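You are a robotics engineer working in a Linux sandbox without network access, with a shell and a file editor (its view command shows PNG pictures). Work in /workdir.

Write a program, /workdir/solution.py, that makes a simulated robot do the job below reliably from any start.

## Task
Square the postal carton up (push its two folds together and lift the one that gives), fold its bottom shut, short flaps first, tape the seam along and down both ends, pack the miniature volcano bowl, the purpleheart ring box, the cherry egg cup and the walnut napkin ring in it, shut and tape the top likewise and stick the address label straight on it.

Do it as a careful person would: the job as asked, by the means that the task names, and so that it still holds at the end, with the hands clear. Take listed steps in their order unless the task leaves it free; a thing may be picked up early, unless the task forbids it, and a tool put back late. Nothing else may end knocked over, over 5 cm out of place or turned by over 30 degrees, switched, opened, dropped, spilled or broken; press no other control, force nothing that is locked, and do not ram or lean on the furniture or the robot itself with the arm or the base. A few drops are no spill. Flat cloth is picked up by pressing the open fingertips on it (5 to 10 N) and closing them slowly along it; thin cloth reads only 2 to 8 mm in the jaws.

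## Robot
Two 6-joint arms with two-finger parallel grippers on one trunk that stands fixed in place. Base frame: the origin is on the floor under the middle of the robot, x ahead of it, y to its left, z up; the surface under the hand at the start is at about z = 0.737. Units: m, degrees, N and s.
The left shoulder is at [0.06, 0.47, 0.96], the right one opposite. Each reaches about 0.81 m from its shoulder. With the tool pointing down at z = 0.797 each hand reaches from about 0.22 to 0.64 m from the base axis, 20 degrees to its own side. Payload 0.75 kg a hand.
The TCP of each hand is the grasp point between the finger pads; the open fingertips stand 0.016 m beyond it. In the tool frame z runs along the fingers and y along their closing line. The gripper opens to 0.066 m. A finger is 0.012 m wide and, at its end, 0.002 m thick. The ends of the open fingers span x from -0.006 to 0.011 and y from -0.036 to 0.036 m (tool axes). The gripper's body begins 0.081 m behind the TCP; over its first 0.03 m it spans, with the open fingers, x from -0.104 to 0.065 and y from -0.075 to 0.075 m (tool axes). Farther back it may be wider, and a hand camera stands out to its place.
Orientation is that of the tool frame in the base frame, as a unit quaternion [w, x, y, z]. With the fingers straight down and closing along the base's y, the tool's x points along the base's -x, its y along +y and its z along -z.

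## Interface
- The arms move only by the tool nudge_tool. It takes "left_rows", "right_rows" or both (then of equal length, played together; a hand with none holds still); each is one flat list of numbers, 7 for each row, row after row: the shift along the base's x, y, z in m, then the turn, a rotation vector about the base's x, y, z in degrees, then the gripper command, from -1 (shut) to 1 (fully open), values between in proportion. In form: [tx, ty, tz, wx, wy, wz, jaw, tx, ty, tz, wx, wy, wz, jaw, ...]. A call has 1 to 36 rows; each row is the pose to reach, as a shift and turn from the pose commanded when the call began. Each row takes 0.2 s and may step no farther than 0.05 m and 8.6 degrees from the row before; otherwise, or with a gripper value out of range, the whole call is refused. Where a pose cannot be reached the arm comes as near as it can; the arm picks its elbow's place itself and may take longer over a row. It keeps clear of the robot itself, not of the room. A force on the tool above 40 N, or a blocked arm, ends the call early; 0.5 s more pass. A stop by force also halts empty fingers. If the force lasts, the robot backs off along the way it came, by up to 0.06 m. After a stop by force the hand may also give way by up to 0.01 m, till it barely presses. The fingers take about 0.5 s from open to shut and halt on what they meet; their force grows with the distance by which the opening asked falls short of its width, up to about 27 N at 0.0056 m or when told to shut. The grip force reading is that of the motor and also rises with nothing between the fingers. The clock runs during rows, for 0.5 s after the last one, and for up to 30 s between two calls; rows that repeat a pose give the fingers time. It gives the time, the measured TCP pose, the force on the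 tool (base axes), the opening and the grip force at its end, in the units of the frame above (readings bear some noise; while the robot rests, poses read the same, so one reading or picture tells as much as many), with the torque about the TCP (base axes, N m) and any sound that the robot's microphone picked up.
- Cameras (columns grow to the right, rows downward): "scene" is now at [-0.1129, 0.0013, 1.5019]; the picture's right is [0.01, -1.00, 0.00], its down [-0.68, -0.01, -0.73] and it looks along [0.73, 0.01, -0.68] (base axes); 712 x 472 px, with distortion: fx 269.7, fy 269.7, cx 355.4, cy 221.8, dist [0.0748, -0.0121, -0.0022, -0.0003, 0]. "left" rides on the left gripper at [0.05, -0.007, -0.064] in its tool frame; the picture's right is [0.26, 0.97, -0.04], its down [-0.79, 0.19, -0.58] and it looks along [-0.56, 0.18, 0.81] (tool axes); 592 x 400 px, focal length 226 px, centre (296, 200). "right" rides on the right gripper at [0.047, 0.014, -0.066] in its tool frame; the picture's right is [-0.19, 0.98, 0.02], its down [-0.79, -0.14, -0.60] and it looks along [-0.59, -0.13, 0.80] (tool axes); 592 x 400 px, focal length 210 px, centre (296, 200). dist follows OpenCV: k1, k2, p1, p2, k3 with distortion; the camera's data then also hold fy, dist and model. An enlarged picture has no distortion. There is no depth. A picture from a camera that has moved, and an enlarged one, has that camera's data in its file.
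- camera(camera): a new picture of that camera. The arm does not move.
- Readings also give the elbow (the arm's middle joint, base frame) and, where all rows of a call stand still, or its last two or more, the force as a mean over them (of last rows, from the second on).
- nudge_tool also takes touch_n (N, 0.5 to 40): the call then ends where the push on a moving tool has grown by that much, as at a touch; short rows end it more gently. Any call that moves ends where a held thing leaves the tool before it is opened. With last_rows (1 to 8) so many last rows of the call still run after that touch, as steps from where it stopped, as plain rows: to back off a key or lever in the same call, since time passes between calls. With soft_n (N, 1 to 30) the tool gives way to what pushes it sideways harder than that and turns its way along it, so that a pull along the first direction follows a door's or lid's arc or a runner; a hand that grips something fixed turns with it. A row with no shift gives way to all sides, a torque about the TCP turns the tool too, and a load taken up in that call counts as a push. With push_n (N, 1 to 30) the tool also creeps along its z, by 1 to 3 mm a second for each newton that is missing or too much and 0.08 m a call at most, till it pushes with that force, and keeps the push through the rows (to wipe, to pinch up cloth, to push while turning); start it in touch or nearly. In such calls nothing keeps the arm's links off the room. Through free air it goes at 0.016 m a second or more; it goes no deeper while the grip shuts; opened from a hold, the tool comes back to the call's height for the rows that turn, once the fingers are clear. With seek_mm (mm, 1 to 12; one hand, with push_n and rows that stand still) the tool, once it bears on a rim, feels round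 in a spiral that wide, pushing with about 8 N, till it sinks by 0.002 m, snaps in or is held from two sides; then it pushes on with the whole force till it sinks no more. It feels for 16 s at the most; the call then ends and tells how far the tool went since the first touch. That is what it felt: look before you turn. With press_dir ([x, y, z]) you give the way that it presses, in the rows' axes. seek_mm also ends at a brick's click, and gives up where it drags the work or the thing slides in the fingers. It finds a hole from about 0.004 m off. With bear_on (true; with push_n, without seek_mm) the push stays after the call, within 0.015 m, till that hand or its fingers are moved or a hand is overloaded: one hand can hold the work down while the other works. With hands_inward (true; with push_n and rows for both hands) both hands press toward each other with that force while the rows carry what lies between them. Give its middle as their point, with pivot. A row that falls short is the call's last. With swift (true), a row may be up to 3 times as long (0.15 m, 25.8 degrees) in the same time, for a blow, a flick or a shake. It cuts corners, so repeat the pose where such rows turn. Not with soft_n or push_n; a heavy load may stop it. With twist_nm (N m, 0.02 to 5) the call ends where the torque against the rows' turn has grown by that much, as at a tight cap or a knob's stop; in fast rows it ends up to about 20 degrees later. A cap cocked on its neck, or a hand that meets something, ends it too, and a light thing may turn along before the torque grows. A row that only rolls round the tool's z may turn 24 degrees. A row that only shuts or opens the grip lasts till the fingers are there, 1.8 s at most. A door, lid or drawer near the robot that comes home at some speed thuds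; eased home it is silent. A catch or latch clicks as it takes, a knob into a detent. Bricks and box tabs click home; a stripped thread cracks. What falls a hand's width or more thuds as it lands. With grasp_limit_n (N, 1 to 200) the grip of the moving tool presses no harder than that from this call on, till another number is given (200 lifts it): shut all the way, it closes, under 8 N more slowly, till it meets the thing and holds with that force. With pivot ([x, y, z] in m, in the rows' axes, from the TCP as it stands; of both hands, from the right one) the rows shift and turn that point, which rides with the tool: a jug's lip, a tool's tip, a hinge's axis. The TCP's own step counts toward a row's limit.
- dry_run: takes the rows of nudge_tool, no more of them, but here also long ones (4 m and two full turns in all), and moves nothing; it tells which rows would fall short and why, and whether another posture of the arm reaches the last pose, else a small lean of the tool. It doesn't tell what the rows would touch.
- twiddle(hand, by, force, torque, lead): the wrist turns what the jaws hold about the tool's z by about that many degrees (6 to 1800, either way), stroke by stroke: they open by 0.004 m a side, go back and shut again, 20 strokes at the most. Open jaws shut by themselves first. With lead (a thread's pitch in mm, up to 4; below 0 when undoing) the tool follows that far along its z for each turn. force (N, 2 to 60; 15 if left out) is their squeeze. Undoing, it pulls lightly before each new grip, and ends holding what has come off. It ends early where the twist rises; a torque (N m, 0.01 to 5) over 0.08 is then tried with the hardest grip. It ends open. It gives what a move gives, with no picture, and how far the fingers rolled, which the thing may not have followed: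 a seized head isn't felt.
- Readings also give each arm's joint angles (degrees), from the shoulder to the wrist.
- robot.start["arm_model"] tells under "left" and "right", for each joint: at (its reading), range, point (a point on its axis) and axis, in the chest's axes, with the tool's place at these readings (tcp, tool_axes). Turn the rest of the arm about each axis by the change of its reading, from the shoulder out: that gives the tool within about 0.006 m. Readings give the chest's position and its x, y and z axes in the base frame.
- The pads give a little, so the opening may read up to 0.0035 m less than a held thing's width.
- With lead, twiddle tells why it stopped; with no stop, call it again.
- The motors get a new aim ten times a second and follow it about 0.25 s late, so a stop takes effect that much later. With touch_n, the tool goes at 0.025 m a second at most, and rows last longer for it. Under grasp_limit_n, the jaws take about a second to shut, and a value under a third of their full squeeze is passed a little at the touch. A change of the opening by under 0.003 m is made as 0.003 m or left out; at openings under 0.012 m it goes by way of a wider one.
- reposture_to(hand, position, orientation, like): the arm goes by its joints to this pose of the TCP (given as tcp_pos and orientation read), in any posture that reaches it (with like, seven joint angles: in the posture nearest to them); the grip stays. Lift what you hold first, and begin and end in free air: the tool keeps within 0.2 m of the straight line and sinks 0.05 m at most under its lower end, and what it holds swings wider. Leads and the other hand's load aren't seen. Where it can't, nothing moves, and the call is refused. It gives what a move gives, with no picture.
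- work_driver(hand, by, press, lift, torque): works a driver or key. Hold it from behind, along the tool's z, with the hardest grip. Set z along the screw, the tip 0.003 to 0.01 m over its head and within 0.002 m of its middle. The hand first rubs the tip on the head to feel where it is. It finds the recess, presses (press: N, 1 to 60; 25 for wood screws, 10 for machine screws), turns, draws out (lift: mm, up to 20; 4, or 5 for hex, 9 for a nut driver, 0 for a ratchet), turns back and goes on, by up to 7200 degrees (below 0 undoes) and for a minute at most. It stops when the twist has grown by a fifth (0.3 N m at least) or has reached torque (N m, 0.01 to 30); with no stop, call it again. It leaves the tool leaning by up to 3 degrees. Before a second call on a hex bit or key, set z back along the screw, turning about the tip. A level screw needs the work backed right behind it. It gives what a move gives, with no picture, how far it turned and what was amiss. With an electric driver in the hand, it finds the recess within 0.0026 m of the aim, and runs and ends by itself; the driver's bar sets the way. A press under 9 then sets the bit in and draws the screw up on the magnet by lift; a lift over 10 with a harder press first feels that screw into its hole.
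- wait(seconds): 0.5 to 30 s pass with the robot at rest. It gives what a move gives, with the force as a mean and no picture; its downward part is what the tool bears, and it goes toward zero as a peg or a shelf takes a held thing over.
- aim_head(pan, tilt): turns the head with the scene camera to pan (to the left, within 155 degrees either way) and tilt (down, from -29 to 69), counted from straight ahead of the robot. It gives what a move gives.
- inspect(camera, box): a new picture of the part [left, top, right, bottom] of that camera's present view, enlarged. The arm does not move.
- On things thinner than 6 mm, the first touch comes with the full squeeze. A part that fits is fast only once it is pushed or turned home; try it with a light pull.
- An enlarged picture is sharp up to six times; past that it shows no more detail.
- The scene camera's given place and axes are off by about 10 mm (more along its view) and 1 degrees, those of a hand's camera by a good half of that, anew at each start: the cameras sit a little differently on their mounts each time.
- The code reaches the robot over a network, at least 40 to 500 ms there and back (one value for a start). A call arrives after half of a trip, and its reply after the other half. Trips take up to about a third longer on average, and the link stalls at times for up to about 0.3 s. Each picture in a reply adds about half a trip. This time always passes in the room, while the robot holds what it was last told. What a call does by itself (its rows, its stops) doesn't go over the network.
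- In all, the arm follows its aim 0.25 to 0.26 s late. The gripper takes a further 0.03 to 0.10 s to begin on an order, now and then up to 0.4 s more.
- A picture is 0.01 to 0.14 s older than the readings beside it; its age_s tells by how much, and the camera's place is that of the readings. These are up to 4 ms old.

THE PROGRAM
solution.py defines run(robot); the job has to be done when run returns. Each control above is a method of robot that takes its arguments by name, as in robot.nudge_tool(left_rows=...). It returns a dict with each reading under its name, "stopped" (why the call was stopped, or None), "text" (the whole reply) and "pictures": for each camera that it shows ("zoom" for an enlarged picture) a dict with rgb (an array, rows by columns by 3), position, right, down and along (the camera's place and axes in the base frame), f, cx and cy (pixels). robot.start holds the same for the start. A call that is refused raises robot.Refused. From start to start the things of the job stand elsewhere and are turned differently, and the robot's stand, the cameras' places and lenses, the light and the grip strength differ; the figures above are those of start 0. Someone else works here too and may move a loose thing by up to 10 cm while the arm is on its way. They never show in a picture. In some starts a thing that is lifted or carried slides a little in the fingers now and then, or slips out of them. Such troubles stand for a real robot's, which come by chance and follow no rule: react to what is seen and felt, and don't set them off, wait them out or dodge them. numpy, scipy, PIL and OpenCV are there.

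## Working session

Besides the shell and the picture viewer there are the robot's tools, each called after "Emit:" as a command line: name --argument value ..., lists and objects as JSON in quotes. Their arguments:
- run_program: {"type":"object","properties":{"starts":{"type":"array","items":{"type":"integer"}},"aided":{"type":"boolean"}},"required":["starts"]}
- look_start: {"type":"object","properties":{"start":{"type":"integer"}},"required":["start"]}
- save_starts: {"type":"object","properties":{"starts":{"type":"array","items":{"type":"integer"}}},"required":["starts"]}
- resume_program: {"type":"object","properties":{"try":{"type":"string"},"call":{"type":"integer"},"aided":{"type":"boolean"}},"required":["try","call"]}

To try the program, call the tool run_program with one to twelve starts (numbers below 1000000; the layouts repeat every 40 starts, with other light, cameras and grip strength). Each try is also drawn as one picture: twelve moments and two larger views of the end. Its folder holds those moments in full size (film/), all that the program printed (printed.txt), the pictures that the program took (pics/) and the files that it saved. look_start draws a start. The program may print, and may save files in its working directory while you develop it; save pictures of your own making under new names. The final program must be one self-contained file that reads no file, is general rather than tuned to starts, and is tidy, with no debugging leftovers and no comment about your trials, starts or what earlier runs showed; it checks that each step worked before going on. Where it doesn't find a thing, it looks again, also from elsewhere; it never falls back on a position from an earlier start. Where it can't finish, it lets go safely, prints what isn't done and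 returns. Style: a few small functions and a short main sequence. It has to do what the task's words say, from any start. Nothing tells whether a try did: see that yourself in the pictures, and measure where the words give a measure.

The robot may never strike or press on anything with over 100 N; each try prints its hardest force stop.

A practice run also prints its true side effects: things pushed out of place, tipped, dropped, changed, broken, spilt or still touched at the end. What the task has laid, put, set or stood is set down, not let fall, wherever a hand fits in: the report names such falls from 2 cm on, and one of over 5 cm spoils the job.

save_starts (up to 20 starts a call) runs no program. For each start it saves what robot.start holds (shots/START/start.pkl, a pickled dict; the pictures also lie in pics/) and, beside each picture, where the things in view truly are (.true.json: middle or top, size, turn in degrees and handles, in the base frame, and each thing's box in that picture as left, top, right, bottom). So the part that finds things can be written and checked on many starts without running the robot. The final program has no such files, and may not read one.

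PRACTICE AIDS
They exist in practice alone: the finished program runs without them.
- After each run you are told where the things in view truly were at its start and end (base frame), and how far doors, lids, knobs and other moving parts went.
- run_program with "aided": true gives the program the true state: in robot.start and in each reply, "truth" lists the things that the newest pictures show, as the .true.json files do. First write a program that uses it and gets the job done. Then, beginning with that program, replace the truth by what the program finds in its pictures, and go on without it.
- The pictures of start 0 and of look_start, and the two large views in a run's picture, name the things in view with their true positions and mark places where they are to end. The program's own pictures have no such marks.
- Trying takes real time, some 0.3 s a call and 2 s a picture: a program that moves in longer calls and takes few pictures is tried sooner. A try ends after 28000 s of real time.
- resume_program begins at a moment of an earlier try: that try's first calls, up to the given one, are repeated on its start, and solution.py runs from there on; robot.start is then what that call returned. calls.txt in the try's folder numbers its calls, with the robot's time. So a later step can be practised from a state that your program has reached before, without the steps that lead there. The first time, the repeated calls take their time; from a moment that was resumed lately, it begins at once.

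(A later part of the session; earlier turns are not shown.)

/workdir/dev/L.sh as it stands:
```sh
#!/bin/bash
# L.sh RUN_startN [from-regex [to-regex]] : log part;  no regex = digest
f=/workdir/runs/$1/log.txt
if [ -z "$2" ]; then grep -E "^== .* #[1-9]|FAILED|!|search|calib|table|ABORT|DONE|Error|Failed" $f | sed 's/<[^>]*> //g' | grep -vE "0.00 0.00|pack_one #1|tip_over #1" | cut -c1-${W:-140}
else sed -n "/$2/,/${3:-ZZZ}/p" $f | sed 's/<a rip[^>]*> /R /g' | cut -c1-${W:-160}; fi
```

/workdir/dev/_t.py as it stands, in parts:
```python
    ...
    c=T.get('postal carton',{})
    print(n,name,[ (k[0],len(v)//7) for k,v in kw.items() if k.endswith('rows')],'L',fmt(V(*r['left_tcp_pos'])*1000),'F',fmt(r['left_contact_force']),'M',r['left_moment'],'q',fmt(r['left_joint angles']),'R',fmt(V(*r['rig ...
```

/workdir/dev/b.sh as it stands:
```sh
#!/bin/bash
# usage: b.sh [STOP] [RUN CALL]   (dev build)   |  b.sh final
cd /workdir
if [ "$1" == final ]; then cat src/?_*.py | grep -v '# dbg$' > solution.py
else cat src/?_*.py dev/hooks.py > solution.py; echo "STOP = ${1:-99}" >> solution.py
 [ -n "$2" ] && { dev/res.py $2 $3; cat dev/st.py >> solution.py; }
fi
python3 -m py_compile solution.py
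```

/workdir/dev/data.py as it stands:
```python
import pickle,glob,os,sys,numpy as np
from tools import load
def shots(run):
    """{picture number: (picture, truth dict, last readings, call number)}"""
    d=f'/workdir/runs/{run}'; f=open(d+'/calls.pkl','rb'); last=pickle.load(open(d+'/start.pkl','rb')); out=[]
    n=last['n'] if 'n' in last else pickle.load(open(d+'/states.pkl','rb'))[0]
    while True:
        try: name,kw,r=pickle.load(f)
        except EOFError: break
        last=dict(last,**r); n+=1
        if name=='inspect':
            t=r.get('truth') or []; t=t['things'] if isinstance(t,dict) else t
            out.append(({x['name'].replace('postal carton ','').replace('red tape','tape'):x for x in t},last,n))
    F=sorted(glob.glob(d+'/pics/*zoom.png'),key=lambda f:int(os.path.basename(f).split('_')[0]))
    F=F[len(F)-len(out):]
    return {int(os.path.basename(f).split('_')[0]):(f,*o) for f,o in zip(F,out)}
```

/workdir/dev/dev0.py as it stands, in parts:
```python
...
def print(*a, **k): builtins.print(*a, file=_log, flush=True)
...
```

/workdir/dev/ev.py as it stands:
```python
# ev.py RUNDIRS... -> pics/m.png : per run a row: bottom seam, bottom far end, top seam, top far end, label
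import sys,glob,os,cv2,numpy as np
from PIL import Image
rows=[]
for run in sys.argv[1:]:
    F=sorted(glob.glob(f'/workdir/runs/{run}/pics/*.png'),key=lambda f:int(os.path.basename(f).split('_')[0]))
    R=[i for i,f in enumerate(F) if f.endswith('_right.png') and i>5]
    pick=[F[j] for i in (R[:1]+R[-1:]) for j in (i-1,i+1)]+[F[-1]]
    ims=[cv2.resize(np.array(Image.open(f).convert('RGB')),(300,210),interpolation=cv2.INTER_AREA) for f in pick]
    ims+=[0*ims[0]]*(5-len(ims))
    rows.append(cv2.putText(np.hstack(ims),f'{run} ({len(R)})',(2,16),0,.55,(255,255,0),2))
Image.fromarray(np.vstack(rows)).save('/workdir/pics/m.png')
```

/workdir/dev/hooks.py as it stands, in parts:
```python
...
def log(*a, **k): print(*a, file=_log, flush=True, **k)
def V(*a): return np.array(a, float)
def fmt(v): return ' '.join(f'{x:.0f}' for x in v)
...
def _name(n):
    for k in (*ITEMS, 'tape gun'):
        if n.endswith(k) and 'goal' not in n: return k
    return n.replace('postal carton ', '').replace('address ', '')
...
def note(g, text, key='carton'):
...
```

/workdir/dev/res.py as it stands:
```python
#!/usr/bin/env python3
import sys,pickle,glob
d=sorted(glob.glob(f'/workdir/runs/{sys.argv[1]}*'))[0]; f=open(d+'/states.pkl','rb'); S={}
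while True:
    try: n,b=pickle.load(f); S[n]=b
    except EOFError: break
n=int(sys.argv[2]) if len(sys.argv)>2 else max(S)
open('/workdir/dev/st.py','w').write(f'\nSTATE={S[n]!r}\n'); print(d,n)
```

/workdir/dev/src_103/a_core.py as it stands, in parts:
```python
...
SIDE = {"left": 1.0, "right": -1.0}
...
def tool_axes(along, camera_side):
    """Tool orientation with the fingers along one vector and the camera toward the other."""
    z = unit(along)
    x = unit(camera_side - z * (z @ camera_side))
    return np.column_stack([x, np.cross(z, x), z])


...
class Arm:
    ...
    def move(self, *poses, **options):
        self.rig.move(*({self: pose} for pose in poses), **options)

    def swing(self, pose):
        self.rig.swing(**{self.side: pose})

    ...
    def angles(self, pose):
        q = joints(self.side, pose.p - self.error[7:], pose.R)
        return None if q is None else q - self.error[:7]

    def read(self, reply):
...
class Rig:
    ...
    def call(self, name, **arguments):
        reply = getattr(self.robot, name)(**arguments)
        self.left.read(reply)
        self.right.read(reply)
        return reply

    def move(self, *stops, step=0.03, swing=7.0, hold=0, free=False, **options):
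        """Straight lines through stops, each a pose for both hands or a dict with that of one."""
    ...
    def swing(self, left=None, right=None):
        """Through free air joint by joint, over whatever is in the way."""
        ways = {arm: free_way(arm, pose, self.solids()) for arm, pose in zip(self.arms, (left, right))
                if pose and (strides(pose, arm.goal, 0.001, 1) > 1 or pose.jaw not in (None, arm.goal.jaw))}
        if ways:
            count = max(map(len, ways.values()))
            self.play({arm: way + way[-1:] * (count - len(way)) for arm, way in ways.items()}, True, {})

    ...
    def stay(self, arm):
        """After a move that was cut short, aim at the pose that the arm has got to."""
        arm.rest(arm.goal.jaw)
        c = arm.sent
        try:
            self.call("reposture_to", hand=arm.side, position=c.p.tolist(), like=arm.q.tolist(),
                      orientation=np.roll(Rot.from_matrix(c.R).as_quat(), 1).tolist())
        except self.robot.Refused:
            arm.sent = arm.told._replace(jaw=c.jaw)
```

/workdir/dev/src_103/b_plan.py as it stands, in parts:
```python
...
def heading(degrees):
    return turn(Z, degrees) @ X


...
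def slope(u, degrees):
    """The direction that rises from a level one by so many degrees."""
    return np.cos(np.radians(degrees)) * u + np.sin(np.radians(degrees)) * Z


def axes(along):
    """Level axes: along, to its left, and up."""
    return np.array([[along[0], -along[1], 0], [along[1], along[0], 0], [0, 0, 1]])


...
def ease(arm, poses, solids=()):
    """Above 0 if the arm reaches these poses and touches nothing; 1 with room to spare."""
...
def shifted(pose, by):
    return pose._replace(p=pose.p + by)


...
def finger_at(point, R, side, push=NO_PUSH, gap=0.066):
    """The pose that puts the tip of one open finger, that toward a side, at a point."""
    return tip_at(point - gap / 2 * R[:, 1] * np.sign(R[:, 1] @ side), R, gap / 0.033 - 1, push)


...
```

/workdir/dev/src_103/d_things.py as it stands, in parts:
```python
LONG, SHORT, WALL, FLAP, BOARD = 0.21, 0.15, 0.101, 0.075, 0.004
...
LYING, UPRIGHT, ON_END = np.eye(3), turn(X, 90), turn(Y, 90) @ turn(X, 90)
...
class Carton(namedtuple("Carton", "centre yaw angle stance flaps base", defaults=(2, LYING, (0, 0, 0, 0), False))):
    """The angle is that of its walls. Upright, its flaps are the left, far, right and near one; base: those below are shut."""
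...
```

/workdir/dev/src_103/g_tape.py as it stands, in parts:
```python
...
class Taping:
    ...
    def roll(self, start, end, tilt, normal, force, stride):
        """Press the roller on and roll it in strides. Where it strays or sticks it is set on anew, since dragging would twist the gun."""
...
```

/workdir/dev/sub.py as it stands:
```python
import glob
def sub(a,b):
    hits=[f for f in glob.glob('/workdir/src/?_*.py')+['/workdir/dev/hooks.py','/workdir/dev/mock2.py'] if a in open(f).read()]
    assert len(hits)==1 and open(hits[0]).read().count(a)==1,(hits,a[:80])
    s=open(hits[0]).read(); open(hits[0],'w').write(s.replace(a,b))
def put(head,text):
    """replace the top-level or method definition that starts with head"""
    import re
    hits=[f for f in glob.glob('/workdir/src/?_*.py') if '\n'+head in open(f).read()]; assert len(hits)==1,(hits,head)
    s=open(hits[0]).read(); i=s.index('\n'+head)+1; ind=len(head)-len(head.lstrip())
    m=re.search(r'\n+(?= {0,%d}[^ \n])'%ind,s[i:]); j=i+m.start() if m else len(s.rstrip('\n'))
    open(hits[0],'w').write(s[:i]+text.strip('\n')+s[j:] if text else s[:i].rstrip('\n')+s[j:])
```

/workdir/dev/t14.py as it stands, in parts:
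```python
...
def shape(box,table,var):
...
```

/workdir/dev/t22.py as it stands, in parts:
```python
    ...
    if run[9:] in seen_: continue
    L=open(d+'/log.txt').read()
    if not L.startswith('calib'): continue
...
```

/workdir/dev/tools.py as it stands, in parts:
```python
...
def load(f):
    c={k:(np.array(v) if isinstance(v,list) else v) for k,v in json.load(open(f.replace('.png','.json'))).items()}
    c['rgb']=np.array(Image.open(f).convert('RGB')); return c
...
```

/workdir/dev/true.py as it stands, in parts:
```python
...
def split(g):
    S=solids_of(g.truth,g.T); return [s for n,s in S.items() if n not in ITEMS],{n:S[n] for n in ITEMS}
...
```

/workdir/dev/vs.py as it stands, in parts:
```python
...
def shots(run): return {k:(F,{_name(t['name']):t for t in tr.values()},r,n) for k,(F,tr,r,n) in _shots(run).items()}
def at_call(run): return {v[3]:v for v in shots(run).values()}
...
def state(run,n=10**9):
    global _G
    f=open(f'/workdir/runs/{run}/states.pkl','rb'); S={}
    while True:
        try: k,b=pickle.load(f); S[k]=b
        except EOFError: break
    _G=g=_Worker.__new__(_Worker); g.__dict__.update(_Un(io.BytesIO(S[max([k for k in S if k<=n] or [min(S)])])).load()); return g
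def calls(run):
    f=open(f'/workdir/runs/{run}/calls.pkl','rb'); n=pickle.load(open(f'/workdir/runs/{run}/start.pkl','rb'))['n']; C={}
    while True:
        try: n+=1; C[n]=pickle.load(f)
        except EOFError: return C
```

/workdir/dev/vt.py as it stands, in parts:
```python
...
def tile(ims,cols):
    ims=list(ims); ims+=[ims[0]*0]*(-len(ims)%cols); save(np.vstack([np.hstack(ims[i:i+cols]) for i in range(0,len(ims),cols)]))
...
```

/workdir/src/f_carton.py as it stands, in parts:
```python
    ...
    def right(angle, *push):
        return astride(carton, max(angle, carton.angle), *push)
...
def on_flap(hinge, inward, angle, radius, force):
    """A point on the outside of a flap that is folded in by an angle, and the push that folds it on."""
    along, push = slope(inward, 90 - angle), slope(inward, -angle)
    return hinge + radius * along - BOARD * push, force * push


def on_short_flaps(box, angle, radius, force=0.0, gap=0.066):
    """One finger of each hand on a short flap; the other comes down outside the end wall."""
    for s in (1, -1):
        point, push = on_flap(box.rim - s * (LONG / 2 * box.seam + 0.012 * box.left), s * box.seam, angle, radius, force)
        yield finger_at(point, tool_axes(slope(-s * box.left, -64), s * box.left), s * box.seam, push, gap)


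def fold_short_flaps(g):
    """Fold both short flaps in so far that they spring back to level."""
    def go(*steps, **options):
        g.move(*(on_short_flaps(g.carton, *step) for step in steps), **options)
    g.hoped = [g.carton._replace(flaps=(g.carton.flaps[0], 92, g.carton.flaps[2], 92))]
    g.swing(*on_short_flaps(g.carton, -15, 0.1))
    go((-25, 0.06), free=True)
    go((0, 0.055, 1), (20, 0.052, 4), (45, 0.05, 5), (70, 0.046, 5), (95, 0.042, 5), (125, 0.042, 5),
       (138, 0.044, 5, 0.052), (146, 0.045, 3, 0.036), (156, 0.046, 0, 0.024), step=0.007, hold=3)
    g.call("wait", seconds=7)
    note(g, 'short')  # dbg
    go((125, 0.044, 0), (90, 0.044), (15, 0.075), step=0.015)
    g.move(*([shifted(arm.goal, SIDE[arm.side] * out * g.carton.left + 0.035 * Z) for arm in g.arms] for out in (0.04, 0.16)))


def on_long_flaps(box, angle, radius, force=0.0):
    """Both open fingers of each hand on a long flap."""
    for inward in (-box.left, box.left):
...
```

View /workdir/pics/m.png

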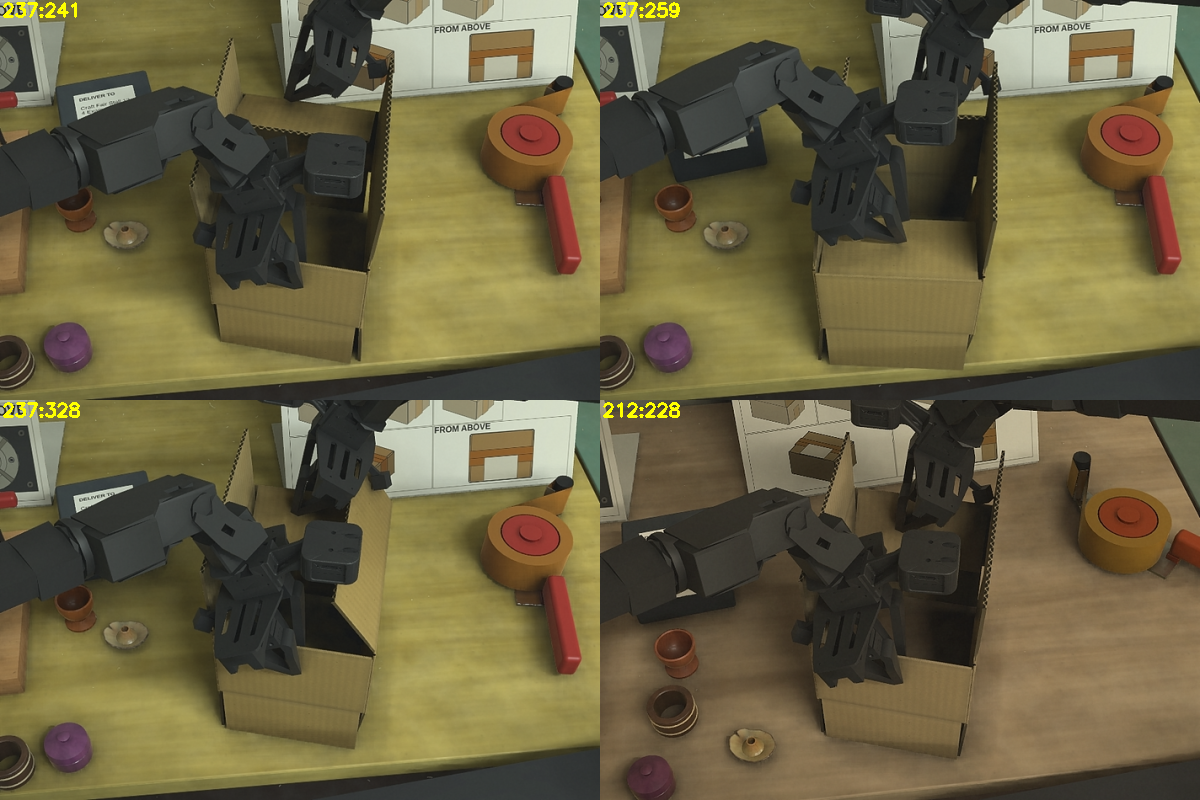

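```bash
cd /workdir/dev; cat vs.py; python3 - <<'E'
from vs import *
S=at_call('108_start237')
ims=[]
for n in (245,247,249,251):
    im=load(S[n][0])['rgb']; h,w=im.shape[:2]
    ims.append(cv2.resize(im[0:int(.55*h),int(.3*w):int(.75*w)],(600,490),interpolation=cv2.INTER_CUBIC))
tile(ims,2); print(h,w)
E
```

```text
import os,glob,sys
sys.path.insert(0,'/workdir/dev'); os.makedirs('/tmp/vs',exist_ok=True); os.chdir('/tmp/vs')
exec(''.join(open(f).read() for f in sorted(glob.glob('/workdir/src/?_*.py'))+['/workdir/dev/hooks.py']))
from data import shots as _shots
from tools import load,save
def shots(run): return {k:(F,{_name(t['name']):t for t in tr.values()},r,n) for k,(F,tr,r,n) in _shots(run).items()}
def at_call(run): return {v[3]:v for v in shots(run).values()}
src=open('/workdir/dev/vt.py').read(); exec(src[src.index('def fmt'):src.index('N={')])
def arm_of(side,r): return Arm(side,types.SimpleNamespace(robot=types.SimpleNamespace(start=r)))
def state(run,n=10**9):
    global _G
    f=open(f'/workdir/runs/{run}/states.pkl','rb'); S={}
    while True:
        try: k,b=pickle.load(f); S[k]=b
        except EOFError: break
    _G=g=_Worker.__new__(_Worker); g.__dict__.update(_Un(io.BytesIO(S[max([k for k in S if k<=n] or [min(S)])])).load()); return g
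def calls(run):
    f=open(f'/workdir/runs/{run}/calls.pkl','rb'); n=pickle.load(open(f'/workdir/runs/{run}/start.pkl','rb'))['n']; C={}
    while True:
        try: n+=1; C[n]=pickle.load(f)
        except EOFError: return C
475 712
```

View /workdir/pics/m.png

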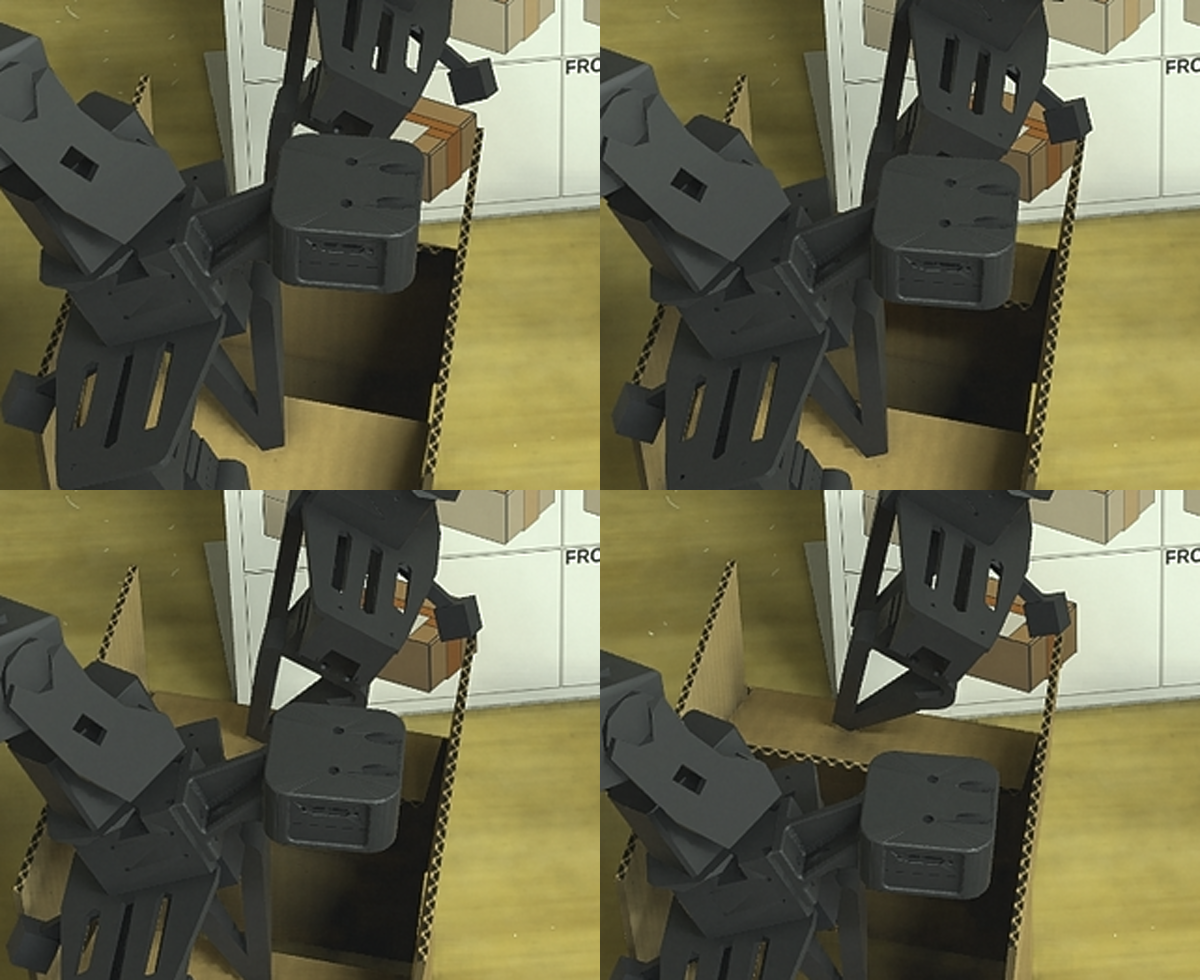

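```bash
cd /workdir/dev; cat > mount.py <<'E'
import json,glob,pickle,sys,re,numpy as np
from scipy.spatial.transform import Rotation as Rot
for d in sorted(glob.glob('/workdir/shots/*'),key=lambda s:int(s.split('/')[-1]))[:30]:
    s=pickle.load(open(d+'/start.pkl','rb')); o=[]
    for side in('left','right'):
        R=Rot.from_quat(np.roll(s[side+'_orientation'],-1)).as_matrix(); p=s['pictures'][side]
        o.append(((np.array(p['position'])-s[side+'_tcp_pos'])@R*1000).round().astype(int))
    print(d.split('/')[-1],*o,end=' | ')
E
python3 mount.py; echo; python3 - <<'E'
from vs import *
for d in sorted(glob.glob('/workdir/runs/107_*')):
    run=d.split('/')[-1]; S=shots(run)
    for k,(F,tr,r,n) in S.items():
        if '_right' in F:
            p=load(F); R=Rot.from_quat(np.roll(r['right_orientation'],-1)).as_matrix()
            print(run, ((np.array(p['position'])-r['right_tcp_pos'])@R*1000).round(), [l[l.index(' a '):].strip()[:90] for l in open(d+'/log.txt') if ' short:' in l][0]); break
E
```

```text
0 [ 50  -9 -64] [ 47  15 -67] | 1 [ 54 -18 -64] [ 51  17 -64] | 2 [ 48 -15 -66] [ 50  11 -65] | 3 [ 53 -12 -61] [ 49  14 -67] | 4 [ 43 -19 -63] [ 47  13 -63] | 5 [ 50  -9 -65] [ 43  19 -63] | 6 [ 55 -18 -66] [ 47  13 -67] | 7 [ 45 -18 -64] [ 49  15 -67] | 8 [ 50 -16 -66] [ 46  17 -63] | 9 [ 49 -15 -64] [ 48  12 -66] | 10 [ 48 -15 -62] [ 49  15 -68] | 11 [ 54 -14 -65] [ 53  19 -66] | 12 [ 48 -13 -64] [ 51  18 -65] | 13 [ 51 -21 -61] [ 48  16 -68] | 14 [ 47 -16 -61] [ 53  11 -64] | 15 [ 54 -11 -67] [ 53   9 -67] | 16 [ 55 -11 -68] [ 49  15 -64] | 17 [ 53  -9 -65] [ 46   8 -62] | 18 [ 53  -8 -62] [ 50   9 -62] | 19 [ 49 -16 -64] [ 46   6 -65] | 20 [ 52 -21 -64] [ 46  19 -63] | 21 [ 53 -16 -67] [ 47  20 -64] | 22 [ 49 -17 -64] [ 51  13 -65] | 23 [ 53 -18 -63] [ 44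  14 -63] | 24 [ 51 -11 -66] [ 53  18 -68] | 25 [ 53 -21 -66] [ 53  13 -66] | 26 [ 46 -18 -64] [ 51  13 -62] | 27 [ 46 -20 -65] [ 43  18 -62] | 28 [ 50 -11 -65] [ 46  17 -65] | 29 [ 51 -21 -64] [ 46   8 -63] | 
```

Emit:
save_starts --starts '[237,30,31,32,33,34,35,36,37,38,39]'

```text
shots/237: start.pkl, pics/000_scene.true.json, pics/000_right.true.json, pics/000_left.true.json
shots/30: start.pkl, pics/000_scene.true.json, pics/000_right.true.json, pics/000_left.true.json
shots/31: start.pkl, pics/000_scene.true.json, pics/000_right.true.json, pics/000_left.true.json
shots/32: start.pkl, pics/000_scene.true.json, pics/000_right.true.json, pics/000_left.true.json
shots/33: start.pkl, pics/000_scene.true.json, pics/000_right.true.json, pics/000_left.true.json
shots/34: start.pkl, pics/000_scene.true.json, pics/000_right.true.json, pics/000_left.true.json
shots/35: start.pkl, pics/000_scene.true.json, pics/000_right.true.json, pics/000_left.true.json
shots/36: start.pkl, pics/000_scene.true.json, pics/000_right.true.json, pics/000_left.true.json
shots/37: start.pkl, pics/000_scene.true.json, pics/000_right.true.json, pics/000_left.true.json
shots/38: start.pkl, pics/000_scene.true.json, pics/000_right.true.json, pics/000_left.true.json
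shots/39: start.pkl, pics/000_scene.true.json, pics/000_right.true.json, pics/000_left.true.json
```

```bash
cd /workdir/dev; sed -i 's/\[:30\]/[30:]/' mount.py; python3 mount.py; echo; sed -n 1,62p ../src/b_plan.py
```

```text
30 [ 53 -17 -64] [ 55   9 -68] | 31 [ 46 -14 -66] [ 55  18 -68] | 32 [ 51 -21 -62] [ 46  10 -65] | 33 [ 47  -7 -64] [ 49  10 -64] | 34 [ 55 -12 -65] [ 53  14 -66] | 35 [ 48 -19 -64] [ 50  12 -65] | 36 [ 47 -15 -64] [ 50  13 -63] | 37 [ 54 -12 -63] [ 49  18 -62] | 38 [ 47 -10 -64] [ 46  16 -68] | 39 [ 50 -16 -64] [ 49  13 -62] | 237 [ 55 -11 -65] [ 47  20 -68] | 


Solid = namedtuple("Solid", "centre along half round top")
PLATFORM = Solid(np.zeros(3), X, (0.165, 0.7), 0.0, 0.835)
TABLE = Solid(np.zeros(3), X, (2, 2), 0.0, 0.75)
TABLE_BACK = Solid(np.array([0.89, 0, 0]), X, (0.2, 1), 0.0, 1.01)
FINGER = np.array([(x * s, y, z, r) for s in (1, -1) for x, y, z, r in (
    (4, 1, 14, 2), (7, 4, 0, 4.5), (9, 7, -15, 7.5), (11, 12, -35, 12), (13, 12, -58, 13))]) / 1000
BODY = np.array([(0, y, z, 18) for y in range(-60, 61, 30) for z in (-89, -118)] + [
    (0, 0, -150, 35), (0, 0, -195, 38), (-42, 0, -125, 18), (-88, 0, -120, 26), (52, 0, -78, 12)]) / 1000


def heading(degrees):
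    return turn(Z, degrees) @ X


def bearing(v):
    return np.degrees(np.arctan2(v[1], v[0]))


def slope(u, degrees):
    """The direction that rises from a level one by so many degrees."""
    return np.cos(np.radians(degrees)) * u + np.sin(np.radians(degrees)) * Z


def axes(along):
    """Level axes: along, to its left, and up."""
    return np.array([[along[0], -along[1], 0], [along[1], along[0], 0], [0, 0, 1]])


def balls(pose):
    """The hand as a set of balls: their centres and radii."""
    finger = FINGER + [0, (pose.jaw + 1) * 0.0165, 0, 0]
    both = np.vstack([finger, finger * [1, -1, 1, 1], BODY])
    return pose.p + both[:, :3] @ pose.R.T, both[:, 3]


def distance(points, solid):
    """How far points are from an upright block with rounded corners."""
    d = np.abs((points - solid.centre) @ axes(solid.along))[..., :2] - solid.half
    side = norm(np.maximum(d, 0), axis=-1) + np.minimum(d.max(-1), 0) - solid.round
    over = points[..., 2] - solid.top
    return np.hypot(np.maximum(side, 0), np.maximum(over, 0)) + np.minimum(np.maximum(side, over), 0)


def clearance(pose, solids):
    centres, radii = balls(pose)
    return min(((distance(centres, solid) - radii).min() for solid in solids), default=1)


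def ease(arm, poses, solids=()):
    """Above 0 if the arm reaches these poses and touches nothing; 1 with room to spare."""
    worst = 1.0
    for pose in poses:
        q = arm.angles(pose)
        if margin(q) < 0:
            return -9.0
        worst = min(worst, margin(q) / 10, (q[3] - 18) / 20, (q[5] - 15) / 12, (165 - abs(q[4])) / 15,
                    (clearance(pose, [PLATFORM]) - 0.011) / 0.005, clearance(pose, solids) / 0.015)
    return worst
```

```bash
cd /workdir/dev; grep -A8 "^def finger_at" ../src/*.py | cut -d- -f2- | cut -c1-200; cat > cube.py <<'E'
from vs import *
def mount(run):
    for F in sorted(glob.glob(f'/workdir/runs/{run}/pics/*_right.json'))[:1]:
        return F
def go(run,ns):
    g=state(run); C=calls(run)
    for n in ns:
        r=C[n][2]; tr=r['truth']; T={_name(t['name']):t for t in (tr['things'] if isinstance(tr,dict) else tr)}
        m=n
        while 'right_tcp_pos' not in C[m][2]: m-=1
        g.right.read(C[m][2]); a=g.right
        f=T.get('back bottom flap') if T['postal carton']['centre'][2]>.83 else T.get('back top flap')
        if not f: continue
        yaw=(T['postal carton']['yaw']+90)%180-90; B=axes(heading(yaw)); o=V(*f['pivot'])
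        P=lambda p: fmt((a.p+a.R@p-o)@B*1000)
        print(run,n,'tip',P(V(0,a.gap/2,.016)),'| cam',P(V(.05,.014,-.065)),'| lean',round(np.degrees(np.arcsin(a.R[:,2]@B[:,1]))),'flap',f['now'],'F',fmt(a.force), 'table e', round(1000*(g.table-T['postal carton']['foot_top_z'][0]+(.075 if T['postal carton']['centre'][2]>.83 else .002))))
go('108_start237',(245,247,249,251))
for d in sorted(glob.glob('/workdir/runs/107_*'))[:8]:
    go(d.split('/')[-1],[int(l.split()[0]) for l in open(d+'/log.txt') if ' short:' in l][:2])
E
python3 cube.py
```

```text
../src/b_plan.py:def finger_at(point, R, side, push=NO_PUSH, gap=0.066):
    """The pose that puts the tip of one open finger, that toward a side, at a point."""
    return tip_at(point - gap / 2 * R[:, 1] * np.sign(R[:, 1] @ side), R, gap / 0.033 - 1, push)


def gap(a, b):
    """The level gap from the outline of one block to another block."""
    edge = np.linspace(-1, 1, 13)
    outline = np.array([(*p, 0) for t in edge for s in (-1, 1) for p in ((t, s), (s, t))]) * [*a.half, 0]Traceback (most recent call last):
  File "/workdir/dev/cube.py", line 17, in <module>
    go('108_start237',(245,247,249,251))
    ~~^^^^^^^^^^^^^^^^^^^^^^^^^^^^^^^^^^
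  File "/workdir/dev/cube.py", line 8, in go
    r=C[n][2]; tr=r['truth']; T={_name(t['name']):t for t in (tr['things'] if isinstance(tr,dict) else tr)}
                                 ^^^^^
NameError: name '_name' is not defined
```

```bash
cd /workdir/dev; sed -i 's/^from vs import \*/from vs import *\nfrom vs import _name/' cube.py; python3 cube.py
```

```text
108_start237 245 tip 80 94 37 | cam 102 15 89 | lean 25 flap -0.7 F 8 0 2 table e 5
108_start237 247 tip 71 94 24 | cam 94 15 74 | lean 26 flap -1.9 F 8 2 8 table e 5
108_start237 249 tip 72 95 22 | cam 94 14 71 | lean 27 flap -2.1 F 2 0 27 table e 5
108_start237 251 tip 76 101 21 | cam 97 19 68 | lean 30 flap 1.0 F -6 0 35 table e 5
107_start200 260 tip 93 102 -42 | cam 98 21 8 | lean 26 flap -1.5 F -4 -3 -1 table e 1
107_start202 286 tip 94 101 -36 | cam 98 20 14 | lean 27 flap -1.5 F 2 -1 6 table e 2
107_start207 219 tip 96 101 -36 | cam 98 20 14 | lean 27 flap -1.5 F 1 -0 5 table e 3
107_start212 228 tip 83 97 -38 | cam 83 16 12 | lean 27 flap -1.5 F 1 -0 7 table e -2
107_start216 220 tip 93 102 -34 | cam 95 21 16 | lean 27 flap -1.5 F 1 -0 6 table e 5
107_start219 234 tip 90 100 -43 | cam 93 19 7 | lean 27 flap -1.4 F 1 -1 5 table e 0
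107_start230 238 tip 93 94 -40 | cam 95 13 10 | lean 27 flap -1.5 F 3 -1 4 table e 1
107_start231 296 tip 87 107 -31 | cam 91 25 18 | lean 27 flap -2.5 F -1 -1 6 table e 1
```

```bash
cd /workdir/dev; cat > t23.py <<'E'
from vs import *
g=state('107_start212')
def on(box, angle, radius, off, pitch, gap=0.066):
    for s in (1, -1):
        point, push = on_flap(box.rim - s * (LONG / 2 * box.seam + off * box.left), s * box.seam, angle, radius, 0)
        yield finger_at(point, tool_axes(slope(-s * box.left, -pitch), s * box.left), s * box.seam, push, gap)
for c in ((.4,-.125),(.38,-.155),(.4,-.165),(.42,-.165),(.4,-.085)):
  box=Carton(V(*c,.737+FLAP+WALL/2),-18,90,UPRIGHT)
  for off,pitch in ((.012,64),(.026,64),(.02,70),(.03,60)):
    P=[list(on(box,a,r,off,pitch)) for a,r in ((-15,.1),(-25,.06),(20,.052),(45,.05),(70,.046),(95,.042),(125,.042))]
    print(c,off,pitch,*[fmt([100*ease(arm,[p[i]]) for p in P])+' | q3 '+fmt([min((arm.angles(p[i]) if arm.angles(p[i]) is not None else np.zeros(7))[3] for p in P)])+' || ' for i,arm in enumerate(g.arms)])
E
python3 t23.py
```

```text
(0.4, -0.125) 0.012 64 100 100 100 100 100 100 100 | q3 43 ||  100 100 100 100 100 100 100 | q3 49 || 
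(0.4, -0.125) 0.026 64 100 100 100 94 90 100 100 | q3 36 ||  100 100 100 100 100 100 100 | q3 44 || 
(0.4, -0.125) 0.02 70 100 100 74 18 10 52 97 | q3 20 ||  79 100 100 100 100 100 100 | q3 34 || 
(0.4, -0.125) 0.03 60 100 100 100 100 100 100 100 | q3 42 ||  100 100 100 100 100 100 100 | q3 49 || 
(0.38, -0.155) 0.012 64 100 100 97 57 53 79 100 | q3 29 ||  100 100 100 100 100 100 100 | q3 63 || 
(0.38, -0.155) 0.026 64 95 100 46 -900 -900 11 72 | q3 0 ||  100 100 100 100 100 100 100 | q3 59 || 
(0.38, -0.155) 0.02 70 -900 100 -900 -900 -900 -900 -900 | q3 0 ||  100 100 100 100 100 100 100 | q3 53 || 
(0.38, -0.155) 0.03 60 100 100 93 50 44 71 100 | q3 27 ||  100 100 100 100 100 100 100 | q3 63 || 
(0.4, -0.165) 0.012 64 71 100 -900 -900 -900 -900 20 | q3 0 ||  100 100 100 100 100 100 100 | q3 57 || 
(0.4, -0.165) 0.026 64 -900 96 -900 -900 -900 -900 -900 | q3 0 ||  100 100 100 100 100 100 100 | q3 53 || 
(0.4, -0.165) 0.02 70 -900 9 -900 -900 -900 -900 -900 | q3 0 ||  100 100 100 100 100 100 100 | q3 45 || 
(0.4, -0.165) 0.03 60 68 100 -900 -900 -900 -900 -900 | q3 0 ||  100 100 100 100 100 100 100 | q3 57 || 
(0.42, -0.165) 0.012 64 21 100 -900 -900 -900 -900 -900 | q3 0 ||  100 100 100 100 100 100 100 | q3 47 || 
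(0.42, -0.165) 0.026 64 -900 61 -900 -900 -900 -900 -900 | q3 0 ||  100 100 100 100 100 100 100 | q3 42 || 
(0.42, -0.165) 0.02 70 -900 -900 -900 -900 -900 -900 -900 | q3 0 ||  71 100 100 100 100 100 100 | q3 32 || 
(0.42, -0.165) 0.03 60 17 100 -900 -900 -900 -900 -900 | q3 0 ||  100 100 100 100 100 100 100 | q3 48 || 
(0.4, -0.085) 0.012 64 100 100 100 100 100 100 100 | q3 61 ||  100 100 100 100 100 100 100 | q3 39 || 
(0.4, -0.085) 0.026 64 100 100 100 100 100 100 100 | q3 57 ||  59 100 100 100 100 100 100 | q3 30 || 
(0.4, -0.085) 0.02 70 100 100 100 100 100 100 100 | q3 51 ||  -900 76 100 100 100 100 100 | q3 0 || 
(0.4, -0.085) 0.03 60 100 100 100 100 100 100 100 | q3 61 ||  100 100 100 100 100 100 100 | q3 38 || 
```

```bash
cd /workdir/dev; python3 - <<'E'
from sub import *
put('def on_short_flaps(','''
def on_short_flaps(box, angle, radius, force=0.0, gap=0.066):
    """One finger of each hand on a short flap, the other outside the end wall; so far aside that the cameras pass the long flaps."""
    for s, aside in ((1, -0.012), (-1, 0.028)):
        point, push = on_flap(box.rim - s * LONG / 2 * box.seam + aside * box.left, s * box.seam, angle, radius, force)
        yield finger_at(point, tool_axes(slope(-s * box.left, -64), s * box.left), s * box.seam, push, gap)
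''')
put('def fold_short_flaps(','''
def fold_short_flaps(g):
    """Fold both short flaps in so far that they spring back to level. Where one is in already, its hand goes first and holds the box."""
    def go(arms, *steps, **options):
        g.move(*({arm: pose for arm, pose in zip(g.arms, on_short_flaps(g.carton, *step)) if arm in arms} for step in steps), **options)
    left, far, right, near = g.carton.flaps
    g.hoped = [g.carton._replace(flaps=(left, 92, right, 92))]
    g.swing(*on_short_flaps(g.carton, -15, 0.1))
    go(g.arms, (-25, 0.06), free=True)
    for arms in [g.arms] if abs(near - far) < 25 else zip(g.arms if near > far else g.arms[::-1]):
        go(arms, (0, 0.055, 1), (20, 0.052, 4), (45, 0.05, 5), (70, 0.046, 5), (95, 0.042, 5), (125, 0.042, 5),
           (138, 0.044, 5, 0.052), (146, 0.045, 3, 0.036), (156, 0.046, 0, 0.024), step=0.007, hold=3)
    g.call("wait", seconds=7)
    note(g, 'short')  # dbg
    go(g.arms, (125, 0.044, 0), (90, 0.044), (15, 0.075), step=0.015)
    g.move(*([shifted(arm.goal, SIDE[arm.side] * out * g.carton.left + 0.035 * Z) for arm in g.arms] for out in (0.04, 0.16)))
''')
E
cd ..; W=130 dev/L.sh 107_start231 "== 13 tape #0" "== 13 tape #1" | tail -32; W=150 dev/L.sh 107_start216 "== 13 tape #0" "== 13 tape #1"; dev/b.sh 4 107_start237 245
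```

```text
  624 0.61 e -2 -4 1 box 1 -3 -2 TRUE -66 -3 28 miss 26 -6 1 lag 2 -4 -1 fix -21 5 -1
  626 0.64 e 1 -3 2 box 0 -3 -2 TRUE -91 2 31 miss 5 0 4 lag -1 -3 4 fix -25 5 -4
<rip>   629 0.65 e 3 -3 2 box 1 -3 2 TRUE -87 3 12 miss 10 1 0 lag 6 -5 2 fix -32 4 -3
<rip>   631 0.65 e 1 -4 2 box 1 -3 2 TRUE -64 6 12 miss 3 3 0 lag 7 -2 1 fix -34 2 -3
<rip>   633 0.65 e -2 -3 2 box 1 -3 2 TRUE -38 5 12 miss -2 3 1 lag 6 0 0 fix -33 0 -3
<rip>   635 0.58 e 0 -3 3 box 1 -3 2 TRUE -10 2 12 miss -1 -0 1 lag 4 -1 0 fix -32 1 -2
  640 0.64 e 0 -3 2 box 1 -4 2 TRUE -25 6 28 miss -5 4 -2 lag -2 3 0 fix -28 -2 -3
  642 0.64 e 0 -2 2 box 1 -4 2 TRUE -19 2 29 miss 1 1 -1 lag 0 2 -0 fix -28 -3 -2
  645 0.62 e 0 -2 2 box 1 -4 2 TRUE -11 -7 13 miss 8 -7 1 lag 9 -5 -0 fix -34 2 -3
  648 0.65 e -0 -2 2 box 1 -4 2 TRUE -18 -2 25 miss 1 -2 -4 lag 1 1 -5 fix -29 -1 1
  651 0.64 e 1 -3 3 box 1 -4 2 TRUE -12 4 12 miss 8 2 1 lag 8 -0 -4 fix -35 2 -2
<rip>   653 0.65 e 1 -3 3 box 1 -4 2 TRUE 9 3 12 miss 0 1 1 lag 5 1 -1 fix -35 1 -2
<rip>   655 0.65 e 3 -3 3 box 1 -4 2 TRUE 39 3 12 miss 2 1 2 lag 6 0 -0 fix -36 1 -2
<rip>   657 0.65 e 3 -1 4 box 1 -4 2 TRUE 68 0 12 miss 1 -0 2 lag 6 1 0 fix -37 1 -2
<rip>   659 0.64 e 2 -2 3 box 1 -4 2 TRUE 97 0 12 miss -0 -1 2 lag 6 -0 0 fix -37 1 -2
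<rip>   664 0.71 e 2 -7 5 box 0 -4 2 TRUE 121 5 -43 miss -16 2 -25 lag 5 -2 6 fix -24 -1 21
  adopt 8 -2 -10
  666 0.66 e 3 -5 4 box 1 -4 2 TRUE 135 9 -15 miss -1 8 2 lag -2 5 5 fix 1 -6 -2
  668 0.64 e 3 -4 8 box 1 -4 2 TRUE 134 4 -12 miss -3 3 8 lag -4 5 8 fix 3 -9 -8
  671 0.64 e 3 -1 10 box 0 -3 2 TRUE 120 5 -34 miss 2 8 -12 lag -8 4 6 fix -3 -14 1
  674 0.66 e 2 -2 9 box 0 -4 2 TRUE 147 6 -37 miss 9 8 -16 lag -1 5 4 fix -4 -15 5
  676 0.65 e 3 -3 7 box 1 -4 2 TRUE 141 -4 -23 miss 4 -4 -3 lag 2 -0 7 fix -8 -12 7
  678 0.64 e 1 -6 10 box 0 -4 2 TRUE 135 1 -22 miss -3 -2 1 lag -1 0 5 fix -6 -10 7
  681 0.63 e 2 -3 8 box 0 -4 2 TRUE 121 -2 -24 miss 1 -1 -4 lag -0 0 6 fix -6 -14 9
<rip>   683 0.64 e 2 -4 7 box 0 -4 2 TRUE 121 6 -42 miss 2 6 -4 lag -2 6 5 fix -7 -18 12
<snap, rip>   685 0.63 e 3 -3 6 box 0 -4 2 TRUE 121 1 -57 miss 3 1 -0 lag -2 2 7 fix -9 -19 12
<snap>   697 gun back: 370 -569 762 yaw 16 tilt 0 z -2 56 tip 326 -601 156 | l -3 -1 -2 F 0 0 -3 g 52 | r -1 -3 -1 F -0 -1 -2 g 53
  700 carton 0.55 400 -136 -19 89 90 90 90 90 | e 1 3 yaw -19 tilt 90 a 89 tb90 tr90
  701 carton 0.54 400 -136 -19 88 90 90 90 90 | e 1 3 yaw -19 tilt 90 a 89 tb90 tr90
  covered 76 76 76 77 78 77 82 84 83 83 87 90
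  covered -1 0 0 2 45 73 74 73 73 71 73 73
== 13 tape #1 call 702 t 1271 cpu 156
== 13 tape #0 call 510 t 940 cpu 108
  511 tape gun 0.77 444 -476 42 | e -2 -1 yaw 41
  513 tape gun 0.76 444 -476 42 | e -2 -1 yaw 41
  519 0.46 held 142 14 143 rot 24 -3 9 e -7 8 -6
  520 FAILED the tape gun hangs askew @1506: 437 -50 800 yaw -18 tilt 90 a -1 
  529 gun back: 441 -472 777 yaw 41 tilt 0 z -6 52 tip 413 -524 156 | r 1 1 -1 F 0 0 -3 g 53
  537 carton 0.54 412 -123 -18 88 53 89 54 89 | e ? yaw -18 tilt 90 a -1 
  538 carton 0.34 412 -123 -19 88 90 90 90 90 | e ? yaw -18 tilt 90 a -1 
  covered -4 -4 -5 -5 -17 -30 -28 -31 -5 -4 -2 3
  covered 0 -0 -0 -0 -0 -0 -0 0 0 1 0 13
== 13 tape #1 call 539 t 995 cpu 111
/workdir/runs/107_start237 245
```

Emit:
resume_program --try "107_start237" --call 245 --aided true

```text
start 237: the program ran to its end; ended at 543 s after 28 calls; force stops 0; side effects: none; picture: runs/110_start237/film.png
truly, at the start (base frame, m): postal carton middle [0.436, -0.135, 0.736], turned -83.0 degrees; miniature volcano bowl middle [0.504, 0.003, 0.746], turned -122.0 degrees; postal carton inside top [0.392, -0.14, 0.813], turned -83.0 degrees; purpleheart ring box middle [0.324, 0.14, 0.756], turned 10.0 degrees; cherry egg cup middle [0.514, 0.127, 0.756], turned 144.0 degrees; walnut napkin ring middle [0.384, 0.031, 0.751], turned -77.0 degrees; address label middle [0.606, 0.074, 0.81], turned -84.0 degrees; postal carton left bottom flap middle [0.349, -0.115, 0.743], turned to 0.0 degrees (shut 90.0, open 0.0); postal carton front bottom flap middle [0.348, -0.145, 0.736], turned to 0.0 degrees (shut 90.0, open 0.0); postal carton left wall middle [0.433, -0.105, 0.743], turned to 2.0 degrees (shut 90.0, open 0.0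); postal carton back bottom flap middle [0.366, -0.294, 0.745], turned to 0.0 degrees (shut 90.0, open 0.0); postal carton back wall middle [0.454, -0.284, 0.745], turned to 178.0 degrees (shut 90.0, open 0.0); postal carton left top flap middle [0.517, -0.095, 0.743], turned to 0.0 degrees (shut 90.0, open 0.0); postal carton front top flap middle [0.525, -0.124, 0.736], turned to 0.0 degrees (shut 90.0, open 0.0); jaw screw middle [0.446, 0.222, 0.768], turned 178.0 degrees; postal carton back top flap middle [0.542, -0.273, 0.745], turned to 0.0 degrees (shut 90.0, open 0.0)
truly, at the end (base frame, m): postal carton middle [0.407, -0.074, 0.861], turned 162.0 degrees; miniature volcano bowl middle [0.472, 0.071, 0.746], turned -103.0 degrees; postal carton inside top [0.383, -0.147, 0.905], turned 162.0 degrees; purpleheart ring box middle [0.324, 0.14, 0.756], turned 10.0 degrees; cherry egg cup middle [0.514, 0.127, 0.756], turned 144.0 degrees; walnut napkin ring middle [0.318, 0.204, 0.751], turned -116.0 degrees; address label middle [0.606, 0.074, 0.81], turned -84.0 degrees; dovetail jaw middle [0.377, 0.424, 0.748], turned 7.0 degrees; postal carton back bottom flap middle [0.362, -0.189, 0.935], turned to 52.5 degrees (shut 90.0, open 0.0); dovetail jaw middle [0.442, 0.542, 0.748], turned 24.0 degrees; postal carton back wall middle [0.352, -0.218, 0.861], turned to 92.6 degrees (shut 90.0, open 0.0); postal carton left bottom flap middle [0.445, -0.166, 0.906], turned to 92.3 degrees (shut 90.0, open 0.0); red tape gun middle [0.467, -0.45, 0.763], turned -15.0 degrees; dovetail jaw middle [0.53, 0.49, 0.748], turned 96.0 degrees; jaw screw middle [0.446, 0.222, 0.768], turned 178.0 degrees; postal carton left wall middle [0.481, -0.18, 0.861], turned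 to 87.4 degrees (shut 90.0, open 0.0)
truly, parts that move: postal carton left bottom flap turns from 90 (shut) to 0 (open) degrees: 0 at the start, 0 to 152.8 on the way, 92.3 at the end; postal carton front bottom flap turns from 90 (shut) to 0 (open) degrees: 0 at the start, -4.4 to 90.4 on the way, 52.5 at the end; postal carton left wall turns from 90 (shut) to 0 (open) degrees: 2 at the start, 2 to 91 on the way, 87.4 at the end; postal carton back bottom flap turns from 90 (shut) to 0 (open) degrees: 0 at the start, -3.6 to 90.4 on the way, 52.5 at the end; postal carton back wall turns from 90 (shut) to 0 (open) degrees: 178 at the start, 89 to 178 on the way, 92.6 at the end; postal carton left top flap turns from 90 (shut) to 0 (open) degrees: 0 at the start, 0 to 0.3 on the way, 0.2 at the end; postal carton front top flap turns from 90 (shut) to 0 (open) degrees: 0 at the start, -1 to 1.6 on the way, 1.1 at the end; postal carton back top flap turns from 90 (shut) to 0 (open) degrees: 0 at the start, -0.2 to 7.2 on the way, 0.3 at the end
```

```bash
cd /workdir && dev/L.sh 109_start237 "=="
```

```text
sed: can't read /workdir/runs/109_start237/log.txt: No such file or directory
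```

```bash
cd /workdir && dev/L.sh 110_start237 "=="; cd dev; python3 ev.py 107_start231 107_start216 107_start37 107_start230 107_start235
```

```text
== 2 fold_short_flaps #0 call 245 t 455 cpu 0
  !! centre box -46 13 -26 0
  247 carton 0.41 354 -112 -26 89 -1 42 -1 91 | e -1 2 yaw 153 tilt 90 a 91 bl41 br92
  251 tipped: 427 -54 861 yaw 161 tilt 90 a 90 bl41 br92 | l 5 2 -1 F -4 3 2 g 53 | r 0 -1 -0 F -2 -1 3 g 53
  254 carton 0.50 402 -125 -18 90 -2 42 -0 91 | e -0 2 yaw 161 tilt 90 a 90 bl41
  260 short: 426 -74 861 yaw 160 tilt 90 a 88 bl153 br94 | l -3 -12 41 F -3 1 24 g 24 | r 7 -4 3 F 4 1 4 g 25
  264 carton 0.48 382 -144 -31 93 0 95 -1 93 | e -0 2 yaw 149 tilt 90 a 87 bl94
== 3 fold_long_flaps #0 call 264 t 514 cpu 7
  270 long: 407 -74 861 yaw 162 tilt 90 a 87 bb90 bf90 bl93 br92 | l -2 -4 2 F 4 -5 12 g 66 | r 2 3 3 F -1 0 12 g 66
  273 carton 0.53 379 -144 -18 92 53 93 54 91 | e -1 2 yaw 162 tilt 90 a 87 bb52 bl92
== 4 run #0 call 273 t 543 cpu 9
DONE
```

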